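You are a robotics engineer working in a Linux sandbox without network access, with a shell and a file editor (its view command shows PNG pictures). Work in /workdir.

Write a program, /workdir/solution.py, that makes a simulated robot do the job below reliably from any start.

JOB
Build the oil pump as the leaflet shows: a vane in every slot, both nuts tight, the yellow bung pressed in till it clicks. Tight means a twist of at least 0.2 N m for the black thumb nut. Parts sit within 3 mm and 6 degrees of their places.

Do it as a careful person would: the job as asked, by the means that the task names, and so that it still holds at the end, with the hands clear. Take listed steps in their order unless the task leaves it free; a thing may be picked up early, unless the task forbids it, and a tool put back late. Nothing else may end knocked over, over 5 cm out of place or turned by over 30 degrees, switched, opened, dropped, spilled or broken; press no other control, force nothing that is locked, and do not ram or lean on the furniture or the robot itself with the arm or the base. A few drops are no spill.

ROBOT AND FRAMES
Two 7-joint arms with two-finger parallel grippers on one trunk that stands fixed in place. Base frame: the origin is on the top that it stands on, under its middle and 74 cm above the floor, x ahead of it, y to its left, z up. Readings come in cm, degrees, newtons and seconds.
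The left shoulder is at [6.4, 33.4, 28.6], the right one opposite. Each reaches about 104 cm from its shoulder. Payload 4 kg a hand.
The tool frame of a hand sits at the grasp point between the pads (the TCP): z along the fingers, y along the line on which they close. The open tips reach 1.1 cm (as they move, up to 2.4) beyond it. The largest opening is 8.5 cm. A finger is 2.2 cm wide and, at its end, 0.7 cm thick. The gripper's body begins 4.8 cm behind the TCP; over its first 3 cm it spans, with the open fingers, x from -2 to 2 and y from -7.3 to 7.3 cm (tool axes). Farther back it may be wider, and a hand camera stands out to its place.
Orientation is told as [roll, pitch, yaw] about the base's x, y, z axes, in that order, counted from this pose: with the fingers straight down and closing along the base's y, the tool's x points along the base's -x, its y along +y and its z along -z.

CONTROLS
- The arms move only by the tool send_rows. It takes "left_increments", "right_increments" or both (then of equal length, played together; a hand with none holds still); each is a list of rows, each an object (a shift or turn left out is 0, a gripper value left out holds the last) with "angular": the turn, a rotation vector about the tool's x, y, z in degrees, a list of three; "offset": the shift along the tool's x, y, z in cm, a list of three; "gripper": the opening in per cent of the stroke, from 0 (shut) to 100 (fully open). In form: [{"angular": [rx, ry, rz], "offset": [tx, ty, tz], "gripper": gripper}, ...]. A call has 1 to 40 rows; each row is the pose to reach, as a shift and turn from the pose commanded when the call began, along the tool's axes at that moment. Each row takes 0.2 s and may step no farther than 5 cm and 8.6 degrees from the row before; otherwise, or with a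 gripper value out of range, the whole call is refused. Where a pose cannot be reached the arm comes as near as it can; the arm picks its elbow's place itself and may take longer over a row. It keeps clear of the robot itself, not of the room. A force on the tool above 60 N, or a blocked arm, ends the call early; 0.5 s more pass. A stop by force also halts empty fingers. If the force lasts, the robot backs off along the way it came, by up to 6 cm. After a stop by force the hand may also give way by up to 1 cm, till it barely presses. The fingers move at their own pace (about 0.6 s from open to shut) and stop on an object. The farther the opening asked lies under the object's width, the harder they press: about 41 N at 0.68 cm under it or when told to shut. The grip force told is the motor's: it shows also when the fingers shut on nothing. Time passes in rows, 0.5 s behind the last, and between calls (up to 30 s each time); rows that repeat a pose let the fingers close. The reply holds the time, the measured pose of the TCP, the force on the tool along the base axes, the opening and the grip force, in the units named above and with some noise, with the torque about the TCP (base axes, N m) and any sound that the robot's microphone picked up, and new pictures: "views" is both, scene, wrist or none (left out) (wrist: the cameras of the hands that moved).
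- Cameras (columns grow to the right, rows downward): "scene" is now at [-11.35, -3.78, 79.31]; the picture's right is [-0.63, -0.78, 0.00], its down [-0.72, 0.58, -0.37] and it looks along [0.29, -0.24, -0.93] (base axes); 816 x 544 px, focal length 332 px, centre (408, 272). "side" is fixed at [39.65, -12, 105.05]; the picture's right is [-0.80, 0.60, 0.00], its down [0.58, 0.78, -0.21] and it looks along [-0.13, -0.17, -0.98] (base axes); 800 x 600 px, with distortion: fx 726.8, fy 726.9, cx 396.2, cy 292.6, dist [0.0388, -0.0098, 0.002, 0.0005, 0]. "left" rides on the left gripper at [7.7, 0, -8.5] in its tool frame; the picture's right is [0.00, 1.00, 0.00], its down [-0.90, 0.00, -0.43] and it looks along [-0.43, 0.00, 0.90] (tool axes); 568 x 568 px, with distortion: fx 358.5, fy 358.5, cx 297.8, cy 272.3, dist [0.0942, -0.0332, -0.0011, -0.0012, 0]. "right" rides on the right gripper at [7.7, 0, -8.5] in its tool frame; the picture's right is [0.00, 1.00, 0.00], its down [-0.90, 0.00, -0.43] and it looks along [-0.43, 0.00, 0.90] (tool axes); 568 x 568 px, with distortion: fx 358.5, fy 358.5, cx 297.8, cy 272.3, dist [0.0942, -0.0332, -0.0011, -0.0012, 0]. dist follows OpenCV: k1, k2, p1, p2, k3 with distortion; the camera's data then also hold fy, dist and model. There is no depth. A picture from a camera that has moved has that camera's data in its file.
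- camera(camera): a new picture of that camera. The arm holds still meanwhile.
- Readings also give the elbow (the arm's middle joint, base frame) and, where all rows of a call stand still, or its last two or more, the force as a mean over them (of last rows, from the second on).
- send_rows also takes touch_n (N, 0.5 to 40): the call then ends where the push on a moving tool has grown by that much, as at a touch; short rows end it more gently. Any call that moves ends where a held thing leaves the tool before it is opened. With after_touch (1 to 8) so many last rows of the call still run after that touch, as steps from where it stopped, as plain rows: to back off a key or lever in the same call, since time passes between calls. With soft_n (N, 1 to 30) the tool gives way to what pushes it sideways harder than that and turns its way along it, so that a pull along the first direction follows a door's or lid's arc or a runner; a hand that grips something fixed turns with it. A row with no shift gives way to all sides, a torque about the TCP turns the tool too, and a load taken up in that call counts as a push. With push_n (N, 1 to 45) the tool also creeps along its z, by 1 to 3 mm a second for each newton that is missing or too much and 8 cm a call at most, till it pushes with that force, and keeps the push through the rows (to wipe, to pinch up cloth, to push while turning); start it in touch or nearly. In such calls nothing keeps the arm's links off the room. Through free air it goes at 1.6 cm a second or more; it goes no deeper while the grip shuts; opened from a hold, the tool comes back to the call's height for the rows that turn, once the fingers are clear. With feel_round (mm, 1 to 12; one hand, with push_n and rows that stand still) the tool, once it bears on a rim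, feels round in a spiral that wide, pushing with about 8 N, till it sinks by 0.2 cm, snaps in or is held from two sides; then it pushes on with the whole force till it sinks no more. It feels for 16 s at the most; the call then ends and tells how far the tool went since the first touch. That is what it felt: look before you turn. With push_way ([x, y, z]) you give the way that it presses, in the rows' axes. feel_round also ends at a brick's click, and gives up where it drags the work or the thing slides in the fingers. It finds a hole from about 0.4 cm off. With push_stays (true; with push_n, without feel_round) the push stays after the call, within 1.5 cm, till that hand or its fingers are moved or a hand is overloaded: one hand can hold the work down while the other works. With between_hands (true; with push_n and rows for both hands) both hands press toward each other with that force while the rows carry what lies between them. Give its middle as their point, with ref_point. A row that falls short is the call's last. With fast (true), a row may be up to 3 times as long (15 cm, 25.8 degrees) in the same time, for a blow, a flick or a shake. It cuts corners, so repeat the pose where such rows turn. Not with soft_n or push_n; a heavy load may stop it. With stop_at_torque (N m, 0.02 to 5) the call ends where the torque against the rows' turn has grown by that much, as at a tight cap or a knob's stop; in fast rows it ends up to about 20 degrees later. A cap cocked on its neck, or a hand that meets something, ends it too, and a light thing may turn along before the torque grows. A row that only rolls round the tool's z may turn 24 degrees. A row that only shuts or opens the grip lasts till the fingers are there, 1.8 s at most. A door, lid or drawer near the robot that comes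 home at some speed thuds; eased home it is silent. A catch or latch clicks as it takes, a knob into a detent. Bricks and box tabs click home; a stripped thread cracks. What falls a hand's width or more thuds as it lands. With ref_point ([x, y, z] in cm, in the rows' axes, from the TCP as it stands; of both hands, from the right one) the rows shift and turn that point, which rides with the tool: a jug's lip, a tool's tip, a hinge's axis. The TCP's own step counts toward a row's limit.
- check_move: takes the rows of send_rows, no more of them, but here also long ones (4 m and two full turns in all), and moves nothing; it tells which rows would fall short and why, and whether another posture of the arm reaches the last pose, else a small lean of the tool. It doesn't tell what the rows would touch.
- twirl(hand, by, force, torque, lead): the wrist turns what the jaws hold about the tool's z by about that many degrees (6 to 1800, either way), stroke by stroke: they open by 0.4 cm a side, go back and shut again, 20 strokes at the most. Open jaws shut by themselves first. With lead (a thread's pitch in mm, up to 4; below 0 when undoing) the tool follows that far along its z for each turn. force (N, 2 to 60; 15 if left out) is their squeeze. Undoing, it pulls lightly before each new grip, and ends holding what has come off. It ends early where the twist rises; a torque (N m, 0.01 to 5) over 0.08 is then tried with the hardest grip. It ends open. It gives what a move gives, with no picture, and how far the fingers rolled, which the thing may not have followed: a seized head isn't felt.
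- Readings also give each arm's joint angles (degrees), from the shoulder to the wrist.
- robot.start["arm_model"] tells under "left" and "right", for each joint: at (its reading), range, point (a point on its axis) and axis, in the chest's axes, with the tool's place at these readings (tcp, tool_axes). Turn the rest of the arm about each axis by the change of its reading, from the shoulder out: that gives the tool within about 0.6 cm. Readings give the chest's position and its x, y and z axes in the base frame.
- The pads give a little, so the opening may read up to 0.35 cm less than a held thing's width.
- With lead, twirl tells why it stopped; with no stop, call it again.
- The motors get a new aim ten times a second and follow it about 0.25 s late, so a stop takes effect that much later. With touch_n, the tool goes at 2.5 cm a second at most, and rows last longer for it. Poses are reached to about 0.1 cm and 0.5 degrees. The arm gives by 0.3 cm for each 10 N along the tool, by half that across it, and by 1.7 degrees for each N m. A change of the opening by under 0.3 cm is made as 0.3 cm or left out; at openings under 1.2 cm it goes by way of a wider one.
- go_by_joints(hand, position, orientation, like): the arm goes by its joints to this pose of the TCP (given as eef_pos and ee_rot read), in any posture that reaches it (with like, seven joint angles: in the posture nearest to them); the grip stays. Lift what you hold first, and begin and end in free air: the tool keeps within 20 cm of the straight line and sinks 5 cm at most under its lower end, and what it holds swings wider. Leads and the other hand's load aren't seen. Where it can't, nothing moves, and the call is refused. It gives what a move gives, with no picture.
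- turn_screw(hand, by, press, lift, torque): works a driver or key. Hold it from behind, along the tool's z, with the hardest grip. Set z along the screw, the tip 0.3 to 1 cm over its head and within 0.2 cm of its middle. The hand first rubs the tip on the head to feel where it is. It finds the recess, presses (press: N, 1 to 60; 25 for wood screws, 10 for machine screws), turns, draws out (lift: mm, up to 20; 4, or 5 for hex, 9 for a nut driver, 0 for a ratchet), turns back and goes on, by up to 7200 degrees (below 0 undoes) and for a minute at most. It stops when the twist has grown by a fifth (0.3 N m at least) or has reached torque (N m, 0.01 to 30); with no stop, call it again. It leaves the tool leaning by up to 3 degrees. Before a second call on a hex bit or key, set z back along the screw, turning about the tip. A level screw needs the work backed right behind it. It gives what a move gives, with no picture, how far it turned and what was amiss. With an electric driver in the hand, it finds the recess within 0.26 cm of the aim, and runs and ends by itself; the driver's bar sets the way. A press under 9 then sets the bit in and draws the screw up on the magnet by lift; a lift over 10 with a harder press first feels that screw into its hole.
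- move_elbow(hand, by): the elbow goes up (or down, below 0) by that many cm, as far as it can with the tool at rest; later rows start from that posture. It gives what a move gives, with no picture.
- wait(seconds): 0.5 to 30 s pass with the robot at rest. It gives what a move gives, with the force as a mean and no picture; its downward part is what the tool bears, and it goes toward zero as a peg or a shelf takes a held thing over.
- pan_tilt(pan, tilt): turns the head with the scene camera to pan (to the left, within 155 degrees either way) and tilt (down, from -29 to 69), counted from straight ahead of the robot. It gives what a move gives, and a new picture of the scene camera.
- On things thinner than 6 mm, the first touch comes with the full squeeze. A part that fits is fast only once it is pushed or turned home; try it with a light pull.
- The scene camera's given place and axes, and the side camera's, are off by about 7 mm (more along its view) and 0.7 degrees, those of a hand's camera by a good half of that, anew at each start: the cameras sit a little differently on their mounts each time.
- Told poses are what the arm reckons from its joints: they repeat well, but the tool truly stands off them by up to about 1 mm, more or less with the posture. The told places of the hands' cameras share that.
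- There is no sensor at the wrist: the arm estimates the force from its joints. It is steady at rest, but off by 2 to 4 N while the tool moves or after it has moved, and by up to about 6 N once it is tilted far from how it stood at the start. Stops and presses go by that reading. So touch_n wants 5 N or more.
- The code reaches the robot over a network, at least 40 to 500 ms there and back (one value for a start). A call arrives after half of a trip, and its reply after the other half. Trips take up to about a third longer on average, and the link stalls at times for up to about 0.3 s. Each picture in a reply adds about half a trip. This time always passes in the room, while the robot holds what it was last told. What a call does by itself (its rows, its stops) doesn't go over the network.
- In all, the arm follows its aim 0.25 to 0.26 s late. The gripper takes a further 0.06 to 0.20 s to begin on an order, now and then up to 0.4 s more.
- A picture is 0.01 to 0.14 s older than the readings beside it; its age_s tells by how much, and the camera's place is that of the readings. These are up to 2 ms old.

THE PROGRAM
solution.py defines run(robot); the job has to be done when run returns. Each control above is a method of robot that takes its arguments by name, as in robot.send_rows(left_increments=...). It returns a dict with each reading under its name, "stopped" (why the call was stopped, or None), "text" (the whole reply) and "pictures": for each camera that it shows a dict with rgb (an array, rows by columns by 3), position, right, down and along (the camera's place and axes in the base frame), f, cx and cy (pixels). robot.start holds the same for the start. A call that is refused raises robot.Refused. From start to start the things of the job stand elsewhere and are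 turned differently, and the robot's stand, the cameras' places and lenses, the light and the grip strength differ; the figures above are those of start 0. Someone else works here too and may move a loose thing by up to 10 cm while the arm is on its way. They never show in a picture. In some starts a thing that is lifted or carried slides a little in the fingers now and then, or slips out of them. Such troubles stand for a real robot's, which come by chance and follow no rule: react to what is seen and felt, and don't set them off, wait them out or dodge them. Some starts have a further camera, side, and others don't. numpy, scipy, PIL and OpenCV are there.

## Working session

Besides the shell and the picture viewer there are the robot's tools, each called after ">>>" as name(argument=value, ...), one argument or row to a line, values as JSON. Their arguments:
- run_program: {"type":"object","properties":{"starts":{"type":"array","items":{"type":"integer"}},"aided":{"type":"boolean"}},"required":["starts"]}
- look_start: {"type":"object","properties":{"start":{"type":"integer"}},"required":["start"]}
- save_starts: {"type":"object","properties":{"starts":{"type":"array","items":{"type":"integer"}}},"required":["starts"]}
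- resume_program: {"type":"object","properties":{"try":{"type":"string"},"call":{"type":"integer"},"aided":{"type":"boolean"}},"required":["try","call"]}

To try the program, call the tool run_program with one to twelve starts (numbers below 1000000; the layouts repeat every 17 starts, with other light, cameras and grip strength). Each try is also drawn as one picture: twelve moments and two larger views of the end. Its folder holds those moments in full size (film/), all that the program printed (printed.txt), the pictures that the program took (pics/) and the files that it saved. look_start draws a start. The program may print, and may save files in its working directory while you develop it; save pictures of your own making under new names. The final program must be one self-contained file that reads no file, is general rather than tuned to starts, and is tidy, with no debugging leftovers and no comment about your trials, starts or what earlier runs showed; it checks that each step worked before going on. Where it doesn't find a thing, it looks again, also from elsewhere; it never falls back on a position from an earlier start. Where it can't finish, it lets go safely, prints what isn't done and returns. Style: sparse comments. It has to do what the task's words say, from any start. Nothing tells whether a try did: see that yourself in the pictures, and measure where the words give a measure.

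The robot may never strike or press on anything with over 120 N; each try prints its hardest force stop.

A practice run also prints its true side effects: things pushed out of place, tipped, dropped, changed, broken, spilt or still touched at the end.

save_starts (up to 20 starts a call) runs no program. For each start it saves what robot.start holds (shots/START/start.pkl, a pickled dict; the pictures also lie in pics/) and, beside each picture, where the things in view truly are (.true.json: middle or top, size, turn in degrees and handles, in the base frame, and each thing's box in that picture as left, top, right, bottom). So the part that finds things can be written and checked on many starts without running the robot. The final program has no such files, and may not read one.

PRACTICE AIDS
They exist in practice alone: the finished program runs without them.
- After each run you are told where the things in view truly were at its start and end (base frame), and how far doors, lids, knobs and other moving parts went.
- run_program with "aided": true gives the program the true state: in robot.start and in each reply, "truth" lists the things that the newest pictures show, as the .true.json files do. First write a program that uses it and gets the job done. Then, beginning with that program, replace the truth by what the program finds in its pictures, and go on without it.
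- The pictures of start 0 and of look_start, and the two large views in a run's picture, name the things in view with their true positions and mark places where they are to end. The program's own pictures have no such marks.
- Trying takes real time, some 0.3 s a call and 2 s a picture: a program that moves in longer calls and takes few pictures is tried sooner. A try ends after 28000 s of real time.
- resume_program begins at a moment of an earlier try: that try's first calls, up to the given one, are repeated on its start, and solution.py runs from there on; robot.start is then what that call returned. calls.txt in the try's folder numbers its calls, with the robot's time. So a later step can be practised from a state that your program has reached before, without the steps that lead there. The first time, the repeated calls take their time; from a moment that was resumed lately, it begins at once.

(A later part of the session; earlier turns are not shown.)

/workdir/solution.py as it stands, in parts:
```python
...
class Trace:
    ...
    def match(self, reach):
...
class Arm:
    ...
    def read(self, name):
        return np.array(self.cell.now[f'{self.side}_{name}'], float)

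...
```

View /workdir/t.png

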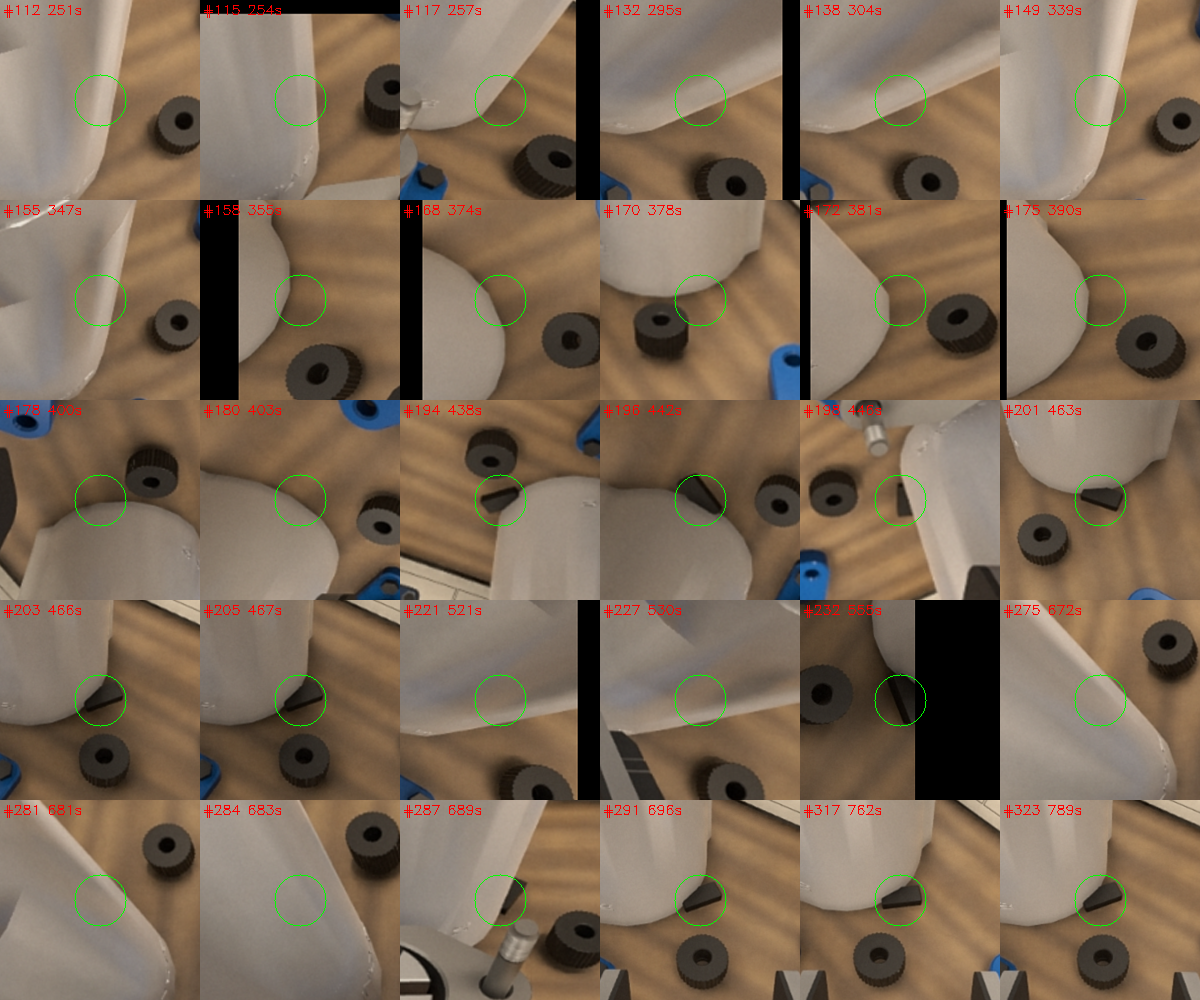

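```bash
cd /workdir; cat > dev/t31.py <<'EOF'
import glob,re
m={'go_by_joints':'g','send_rows':'r','camera':'c','twirl':'t','wait':'w','check_move':'k','move_elbow':'e','pan_tilt':'p'}
for d in sorted(glob.glob('runs/058_*')+glob.glob('runs/059_*')+glob.glob('runs/060_*')):
    L=[l.split() for l in open(d+'/calls.txt') if re.match(r'\d+ ',l)]
    s=''.join(m.get(l[3],'?') for l in L)
    hits=[(x.start()+1,L[x.end()-1][1]) for x in re.finditer(r'rrrrg*r?g+cg+cg+c',s)]
    print(d,len(s),L[-1][1],hits,repr(open(d+'/printed.txt').read()[:80]))
    print('   ',s)
EOF
python3 dev/t31.py; grep -n "class Dropped\|Dropped\|class Lost\|Lost" solution.py | head -30
```

```text
runs/058_start206 550 1426.2 [(96, '245.1'), (307, '772.2')] ''
    rrgrggcgcgcgcgcgcgggcggcgcgcggcggggcrrrrrgggrcrrrrrcgggcrrrrrggrcrrrrrcrggcrrrrrgggrcrrrrrcggcrrrrrggggrgcgcgcrgcgggcggcggcrrrrrggcrrrrrgggcrrrrrggggrcrrrrrcrggcrrrrrgggggrcrrrrrcrggcrrrrrggrcrrrrrcrggcrrrrrggggrcrrrrrcrgcrrrrrggrcrrrrrcrggcrrrrrgggggrcrrrrrcrgcrrrrrggrcrrrrrcrgggcrrrrrggggggrcrrrrrcgggcrrrrrrgcgcgcrgcgggcgcgggcrrrrrgggggrcrrrrrrrrgggcrrcrrrrrrrcrrrrrrrcrrrrrrrcrrrrrrrcrrrrrrrcrrrrrrrcrgrcrrrrrrrrrrrrrrrrrrrgggcrrrrrgggrcrrrrrrrrgcrrcrrrrrrrcrrrrrrrcrrrrrrrcrrrrrrrcrrrrrrrcrrrrrrrcrgrcrrrrrrrrrrrrrrrrrrrggcrrrrrggggggrcrrrrrrcg
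runs/058_start207 467 1143.9 [] ''
    rgrgcgcgcgcgcgcgggcggcgcgcggcggggcrrrrrgggrcrrrrrcggcrrrrrggrcrrrrrcrggcrrrrrggrcrrrrrcggcrrrrrgggggrcrrrrrrrcrggcrrrrrgrcrrrrrcrggcrrrrrggrcrrrrrcrggcrrrrrggrcrrrrrcrggcrrrrrggggrcrrrrrcrggcrrrrrggggrcrrrrrcrggcrrrrrggrcrrrrrcrggggcrrrrrggggrcrrrrrcggcrrrrrgggrcrrrrrrrrggcrrcrrrrrrrcrrrrrrrcrrrrrrrcrrrrrrrcrrrrrrrcrrrrrrrcrgrcrrrrrrrrrrrrrrrrrrrgggcrrrrrggrcrrrrrrrrgcrrcrrrrrrrcrrrrrrrcrrrrrrrcrrrrrrrcrrrrrrrcrrrrrrrcrgrcrrrrrrrrrrrrrrrrrrrrrggcrrrrrggrcrrrrrrcg
runs/058_start208 475 1238.9 [] ''
    rgrggcgcgcgcgcgcgggcggcgcggcgcggcrrrrrggrcrrrrrcgggcrrrrrgggggrcrrrrrcrgggcrrrrrggggrcrrrrrcggcrrrrrgrcrrrrrcrgcrrrrrggrcrrrrrcrggcrrrrrgggggrcrrrrrcrggcrrrrrggggggrcrrrrrcrggcrrrrrggggggrcrrrrrcrggcrrrrrggggggrcrrrrrcrggcrrrrrggrcrrrrrcrggcrrrrrggrcrrrrrcggcrrrrrgggrcrrrrrrrrgcrrcrrrrrrrcrrrrrrrcrrrrrrrcrrrrrrrcrrrrrrrcrrrrrrrcrggrcrrrrrrrrrrrrrrrrrggcrrrrrggggggrcrrrrrrrrrgggcrrcrrrrrrrcrrrrrrrcrrrrrrrcrrrrrrrcrrrrrrrcrrrrrrrcrgggrcrrrrrrrrrrrrrrrrrggcrrrrrggrcrrrrrrcg
runs/058_start209 517 1398.2 [] ''
    rgrgcgcgcgcgcgcgggcggcgcggcgcggcrrrrrggrcrrrrrcggcrrrrrgrcrrrrrrrcrgggcrrrrrggggrcrrrrrcggcrrrrrgrcrrrrrcrgcrrrrrggrcrrrrrcrggcrrrrrgggggrcrrrrrcrggcrrrrrggggggrcrrrrrcrggcrrrrrggggggrcrrrrrcrggcrrrrrggggggrcrrrrrcrgcrrrrrggggrcrrrrrrcrgggcrgcgcgcrgcgcgcggggcrrrrrggggrcrrrrrcgggcrrrrrgggrcrrrrrrrrgggcrrcrrrrrrrcrrrrrrrcrrrrrrrcrrrrrrrcrrrrrrrcrrrrrrrcrgrcrrrrrrrrrrrrrrrrrrrrgggcrrrrrggggrcrrrrrrrrgggcrrcrrrrrrrcrrrrrrrcrrrrrrrcrrrrrrrcrrrrrrrcrrrrrgcrrcrrrrrrrcrrrrrrrcrgggrcrrrrrrrrrrrrrrrrrgggcrrrrrggrcrrrrrrcg
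runs/058_start210 529 1348.2 [(253, '629.8')] ''
    rrgrgcgcgcgcgcgcgggcggcgcgcggcggggcrrrrrgggrcrrrrrcggcrrrrrgggrcrrrrrcrggcrrrrrggggrcrrrrrcggcrrrrrggggggrcrrrrrcrggcrrrrrgrcrrrrrcrggcrrrrrggrcrrrrrcrggcrrrrrggrcrrrrrcrggcrrrrrggggrcrrrrrcrggcrrrrrgggggrcrrrrrcrggcrrrrrggrcrrrrrcrgggcrrrrrgggcrrrrgcrrrrrrgcgcgcrgcgcgcgcrrrrrgrrgcgcgcrgcgcgcggcrrrrrgggrcrrrrrcgggcrrrrrggrcrrrrrrrrgggcrrcrrrrrrrcrrrrrrrcrrrrrrrcrrrrrrrcrrrrrrrcrrrrrrrcrgrcrrrrrrrrrrrrrrrrrrrrgggcrrrrrgggrcrrrrrrrrgcrrcrrrrrrrcrrrrrrrcrrrrrrrcrrrrrrrcrrrrrrrcrrrrrrrcrgrcrrrrrrrrrrrrrrrrrrggcrrrrrggrcrrrrrrcg
runs/058_start211 522 1311.1 [(130, '322.9'), (264, '633.1')] ''
    rgrgcgcgcgcgcgcgggcggcgcggcgcggcrrrrrggrcrrrrrcgggcrrrrrgggggrcrrrrrcrggcrrrrrggrcrrrrrcggcrrrrrgrcrrrrrrcrgcrrrrrggrcrrrrrcrggcrrrrrggrgcgcgcrgcgcgcrgcrrrrrggggggrcrrrrrcrggcrrrrrggggggrcrrrrrcrggcrrrrrggggggrcrrrrrrcrgcrrrrrgggrcrrrrrcrggcrrrrrggrcrrrrrcrgggcrrrrrrrgcgcgcrgcgcgcgcrrrrrggrcrrrrrcgggcrrrrrggrcrrrrrrrrgggcrrcrrrrrrrcrrrrrrrcrrrrrrrcrrrrrrrcrrrrrrrcrrrrrrrcrgrcrrrrrrrrrrrrrrrrrrrrrggcrrrrrggggrcrrrrrrrrgggcrrcrrrrrrrcrrrrrrrcrrrrrrrcrrrrrrrcrrrrrrrcrrrrrrrcrgggrcrrrrrrrrrrrrrrrrrrggcrrrrrggggrcrrrrrrcg
runs/059_start212 690 1728.5 [(98, '238.8'), (178, '430.5'), (239, '578.1'), (359, '839.0')] ''
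    rrgrgcgcgcgcgcgcgggcgggcgcgggcgggcgcrrrrrggrcrrrrrcggcrrrrrggrcrrrrrcrgggcrrrrrggggggrcrrrrrcggcrrrrrgrgcgcgcrgcgcggcgcrrrrrgrcrrrrrcrgcrrrrrggggrcrrrrrrcrggcrrrrrggrcrrrrrcrgcrrrrrgggrgcgcgcrgcgcgcgcrrrrrggrcrrrrrcrgggcrrrrrggcrrrrrgggcrrrrrggrgcgcgcrgcgcgcrggcrrrrrgggcrrrrrggcrrrrrgggggrcrrrrrcrggcrrrrrgggcrrrrrgggcrrrrrggrcrrrrrcrgcrrrrrggrcrrrrrcrgggcrrrrrggrgcgcgcrgcgcgcggcrrrrrgggggcrrrrrgggcrrrrrggrcrrrrrcggggcrrrrrgggrcrrrrrrrrgggcrrcrrrrrrrcrrrrrrrcrrrrrrrcrrrrrrrcrrrrrrrcrgggrcrrrrrrrrrrrrrrrrrrrrgggcrrrrrggggggrcrrrrrrrrgggcrrcrrrrrrrcrrrrrrrcrrrrrrrcrrrrrrrcrrrrrrrcrgggrcrrrrrrrrrrrrrrrrrrrgggcrgcgcgggcrgggggcgcgcrrgggcrrrrrggcrrrrrrgcrgcgcgcrgcgcgcgcrrrrrgggrcrrrrrrcgg
runs/059_start213 488 1170.9 [(256, '577.6')] ''
    rrgrgcgcgcgcgcgcgggcggcgcgcggcggggcrrrrrgggrcrrrrrcgggcrrrrrgggrcrrrrrcrgggcrrrrrgggrcrrrrrcggcrrrrrggggggrcrrrrrcrggcrrrrrggrcrrrrrcrggcrrrrrggrcrrrrrcrggcrrrrrggggrcrrrrrcrgcrrrrrggrcrrrrrcrggcrrrrrgggggrcrrrrrcrgcrrrrrggrcrrrrrcgggcrrrrrggrcrrrrrcgggcrrrrrggrgcgcgcrgcgggcggcgggcrrrrrggggrcrrrrrrrrgggcrrcrrrrrrrcrrrrrrrcrrrrrrrcrrrrrrrcrrrrrrrcrgrcrrrrrrrrrrrrrrrrrrrgggcrrrrrggrcrrrrrrrrgcrrcrrrrrrrcrrrrrrrcrrrrrrrcrrrrrrrcrrrrrrrcrrrrrrrcrgrcrrrrrrrrrrrrrrrrrrrggcrrrrrggrcrrrrrrcg
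runs/059_start214 475 1179.2 [] ''
    rrgrgcgcgcgcgcgcgggcggcgcgcggcggcrrrrrggrcrrrrrcgggcrrrrrggggrcrrrrrcrggcrrrrrgggrcrrrrrcggcrrrrrggggggrcrrrrrcrggcrrrrrggrcrrrrrcrggcrrrrrggrcrrrrrcrggcrrrrrggggrcrrrrrcrgcrrrrrggrcrrrrrcrggcrrrrrgggggrcrrrrrcrggcrrrrrgggrcrrrrrcrgggcrrrrrgggrcrrrrrcgggcrrrrrggrcrrrrrrrrgggcrrcrrrrrrrcrrrrrrrcrrrrrrrcrrrrrrrcrrrrrrrcrrrrrrrcrgrcrrrrrrrrrrrrrrrrrrrrrggcrrrrrggrcrrrrrrrrgcrrcrrrrrrrcrrrrrrrcrrrrrrrcrrrrrrrcrrrrrrrcrrrrrrrcrgrcrrrrrrrrrrrrrrrrrrrrrrggggcrrrrrggggrcrrrrrrcg
runs/059_start215 479 1130.0 [] ''
    rrgrgcgcgcgcgcgcgggcggcgcgcggcggggcrrrrrgggrcrrrrrrrcgggcrrrrrggrcrrrrrcrggcrrrrrggrcrrrrrcggcrrrrrggggggrcrrrrrcrggcrrrrrgrcrrrrrcrggcrrrrrggrcrrrrrrrcrggcrrrrrggrcrrrrrcrggcrrrrrggggrcrrrrrcrggcrrrrrgggggrcrrrrrcrggcrrrrrgggrcrrrrrcrggcrrrrrggrcrrrrrcgggcrrrrrggrcrrrrrrrrgcrrcrrrrrrrcrrrrrrrcrrrrrrrcrrrrrrrcrrrrrrrcrrrrrrrcrgrcrrrrrrrrrrrrrrrrrrrrrgggcrrrrrggrcrrrrrrrrrrgggcrrcrrrrrrrcrrrrrrrcrrrrrrrcrrrrrrrcrrrrrrrcrrrrrrrcrgrcrrrrrrrrrrrrrrrrrrrrrrrgggcrrrrrgggrcrrrrrrcg
runs/059_start216 473 1139.3 [] ''
    rrgrgcgcgcgcgcgcgggcggcgcggcgcggcrrrrrggrcrrrrrcggcrrrrrgrcrrrrrcrgggcrgcgcgcrgcgcgcgcrrrrrgggrcrrrrrcggcrrrrrgrcrrrrrcrgcrrrrrggrcrrrrrcrggcrrrrrgggggrcrrrrrcrggcrrrrrggggggrcrrrrrcrggcrrrrrggggggrcrrrrrcrggcrrrrrggggggrcrrrrrcrgcrrrrrggggrcrrrrrcrggcrrrrrggrcrrrrrcgggcrrrrrggrcrrrrrrrrgcrrcrrrrrrrcrrrrrrrcrrrrrrrcrrrrrrrcrrrrrrrcrrrrrrrcrggrcrrrrrrrrrrrrrrrrggcrrrrrgggrcrrrrrrrrgggcrrcrrrrrrrcrrrrrrrcrrrrrrrcrrrrrrrcrrrrrrrcrgggrcrrrrrrrrrrrrrrrrrggcrrrrrggrcrrrrrrcg
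runs/059_start217 511 1355.2 [(136, '335.5'), (376, '987.6')] ''
    rgrgcgcgcgcgcgcgggcggcgcgcggcggggcrrrrrgggrcrrrrrcgggcrrrrrggrcrrrrrcrggcrrrrrgggrcrrrrrcggcrrrrrggggggrcrrrrrcrggcrrrrrggrcrrrrrcrggcrrrrrgrgcgcgcrggcggcggcgcrrrrrggggrcrrrrrcrgcrrrrrggrcrrrrrcrggcrrrrrgggggrcrrrrrcrgggcrrrrrgggrcrrrrrcrggcrrrrrggrcrrrrrcrggcrrrrrgggrcrrrrrcgggcrrrrrggggggrcrrrrrrrrgggcrrcrrrrrrrcrrrrrrrcrrrrrrrcrrrrrrrcrrrrrrrcrgrcrrrrrrrrrrrrrrrrrrggcrrrrrrrgcgcgcrgcgcgcgcrrrrrggrcrrrrrrrrgggcrrcrrrrrrrcrrrrrrrcrrrrrrrcrrrrrrrcrrrrrrrcrrrrrrrcrgrcrrrrrrrrrrrrrrrrrrrggcrrrrrgggrcrrrrrrcg
runs/060_start218 533 1309.1 [(139, '329.2'), (220, '524.4')] ''
    rgrggcgcgcgcgcgcgggcgggcgcgggcgggcgcrrrrrggrcrrrrrcggggcrrrrrgggggrcrrrrrcrggcrrrrrggrcrrrrrcggcrrrrrgrcrrrrrrrcrgcrrrrrggggggrcrrrrrcrgcrrrrrrgcgcgcrgcgcgcgcrrrrrggrcrrrrrcrgcrrrrrggggggrcrrrrrcrggcrrrrrggrcrrrrrcrggcrrrrrgrgcgcgcrgcgcgcgcrrrrrgcrrrrrgggcrrrrrggggrcrrrrrcrgcrrrrrggrcrrrrrcrgggcrrrrrggggggrcrrrrrcggcrrrrrggrcrrrrrrrrrrgggcrrcrrrrrrrcrrrrrrrcrrrrrrrcrrrrrrrcrrrrrrrcrgggrcrrrrrrrrrrrrrrrrrrgcrrrrrgrcrrrrrrrrgggcrrcrrrrrrrcrrrrrrrcrrrrrrrcrrrrrrrcrrrrrrrcrrrrrrrcrgggrcrrrrrrrrrrrrrrrrrrrrrrgggcrrrrrgggrcrrrrrrrrcg
runs/060_start219 489 1159.2 [] ''
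    grggcgcgcgcgcgcgggcggcgcgcgcggcrrrrrggrcrrrrrcgggcrrrrrgggrcrrrrrcrgcgggcgcrrrrrgggrcrrrrrcgggcrrrrrgrcrrrrrrcrgcggcgcrrrrrggrcrrrrrcrgcgggcgcrrrrrgggggrcrrrrrcrggcrrrrrggggggrcrrrrrcrgcggcggcrrrrrggggggrcrrrrrcrggcrrrrrggggggrcrrrrrrcrggcrrrrrggrcrrrrrcrgggcrrrrrggggrcrrrrrcgggcrrrrrggrcrrrrrrrrgggcrrcrrrrrrrcrrrrrrrcrrrrrrrcrrrrrrrcrrrrrrrcrrrrrrrcrgrcrrrrrrrrrrrrrrrrrrggcrrrrrgggggrcrrrrrrrrgggcrrcrrrrrrrcrrrrrrrcrrrrrrrcrrrrrrrcrrrrrrrcrgggrcrrrrrrrrrrrrrrrrrgggcrrrrrgggrcrrrrrrcg
runs/060_start220 393 1112.4 [(160, '381.4'), (184, '445.9')] 'Not done: vane, plate, cover, nut, nut, bung (no way to grip the vane).\n'
    rrgrgcgcgcgcgcgcgggcgggcgcgggcgggcgcrrrrrggrcrrrrrcgggcrrrrrggggggrcrrrrrrrcrgcrrrrrgggrcrrrrrcggcrrrrrgrcrrrrrcrgcgcgcrrrrrggggggrcrrrrrcrgcrrrrrgrcrrrrrcrgcrrrrrggrgcgcgcrgcggcgcgcrrrrrggggrgcgcgcrgcgcgcggcrrrrrggggggrcrrrrrcrgggcrrrrrggcrrrrrgcrrrrrggcrrrrrgggcrrrrrggggrcrrrrrcrgcggcgggcggrggcgcgcgcgcgcgggcgggggcgggggcgggggcgggggcgggggcgggggcgggggcgggggcgggggcgggggcgggggcgggggcgggggcgggg
runs/060_start221 520 1425.2 [(480, '1351.2')] ''
    rrgrgcgcgcgcgcgcgggcgggcgcgggcgggcgcrrrrrggrcrrrrrcgcrrrrrggrcrrrrrcrgggcrrrrrggggggrcrrrrrcggcrrrrrgrcrrrrrcrgcrrrrrggggggrcrrrrrcrgcrrrrrgrcrrrrrcrgcrrrrrggggggrcrrrrrrcrggcrrrrrgrcrrrrrcrggcrrrrrggrcrrrrrcrgcrrrrrggrcrrrrrcrggcrrrrrggrcrrrrrcgggcrrrrrgggrcrrrrrrrrgggcrrcrrrrrrrcrrrrrrrcrrrrrrrcrrrrrrrcrrrrrrrcrgggrcrrrrrrrrrrrrrrrrrrrgcrrrrrggrcrrrrrrrrgggcrrcrrrrrrrcrrrrrrrcrrrrrrrcrrrrrrrcrrrrrrrcrrrrrrrcrgggrcrrrrrrrrrrrrrrrrrrrrrggggcggggrggcggcgcgcgcgcgcggrggrrrrrgggrrrrggrggcgcgcrgcgcgcggcrrrrrggrcrrrrrrcg
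runs/060_start222 668 1787.8 [(70, '198.4'), (152, '370.8'), (263, '683.4'), (321, '838.3')] ''
    rgrgcgcgcgcgcgcgggcggcgcggcgcgcrrrrrggrcrrrrrcggcrrrrrggrcrrrrrcrggcrrrrrgrgcgcgggcrgcggcgcggcrrrrrggrcrrrrrrrcggcrrrrrgrcrrrrrcrgcrrrrrggrcrrrrrcrggcrrrrrggrgcgcgcrgcggcgcrgcrrrrrggggggrcrrrrrcrggcrrrrrggggggrcrrrrrcrgcrrrrrggggggrcrrrrrcrgggcrrrrrgggcrrrrrggcrrrrrgrgcgcgcrgcgcggcrgggcggcggcrgcgcgcrgcgcgcrgcgcgcrgggcrrrrrrgcgcgcrgcgcgcrgcrrrrrgggcrrrrrgggcrrrrrggrcrrrrrrcrggcrrrrrggrcrrrrrcrggcrrrrrgggcrrrrrggggcrrrrrggggrcrrrrrcgggcrrrrrgggggrcrrrrrrrrgggcrrcrrrrrrrcrrrrrrrcrrrrrrrcrrrrrrrcrrrrrrrcrggrcrrrrrrrrrrrrrrrrggcrrrrrggggrcrrrrrrrrgggcrrcrrrrrrrcrrrrrrrcrrrrrrrcrrrrrrrcrrrrrrrcrrrrrrrcrgggrcrrrrrrrrrrrrrrrrrrrrrrrrrrrrrrrrrrrrrggcrrrrrggggrcrrrrrrcg
35:class Lost(Trouble):
963:                raise Lost(part, 'slipped out of the fingers')
2183:            raise Lost(part, "couldn't be gripped")
2199:                raise Lost(part, 'has been moved into the open')
2208:                raise Lost(part, "isn't where it was")
2218:            raise Lost(part, "isn't where it was")
2282:            raise Lost(part, 'has been tipped over')
2392:        raise Lost(part, "isn't on its seat")
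2561:        if isinstance(trouble, Lost):
2569:        if isinstance(trouble, Lost):
```

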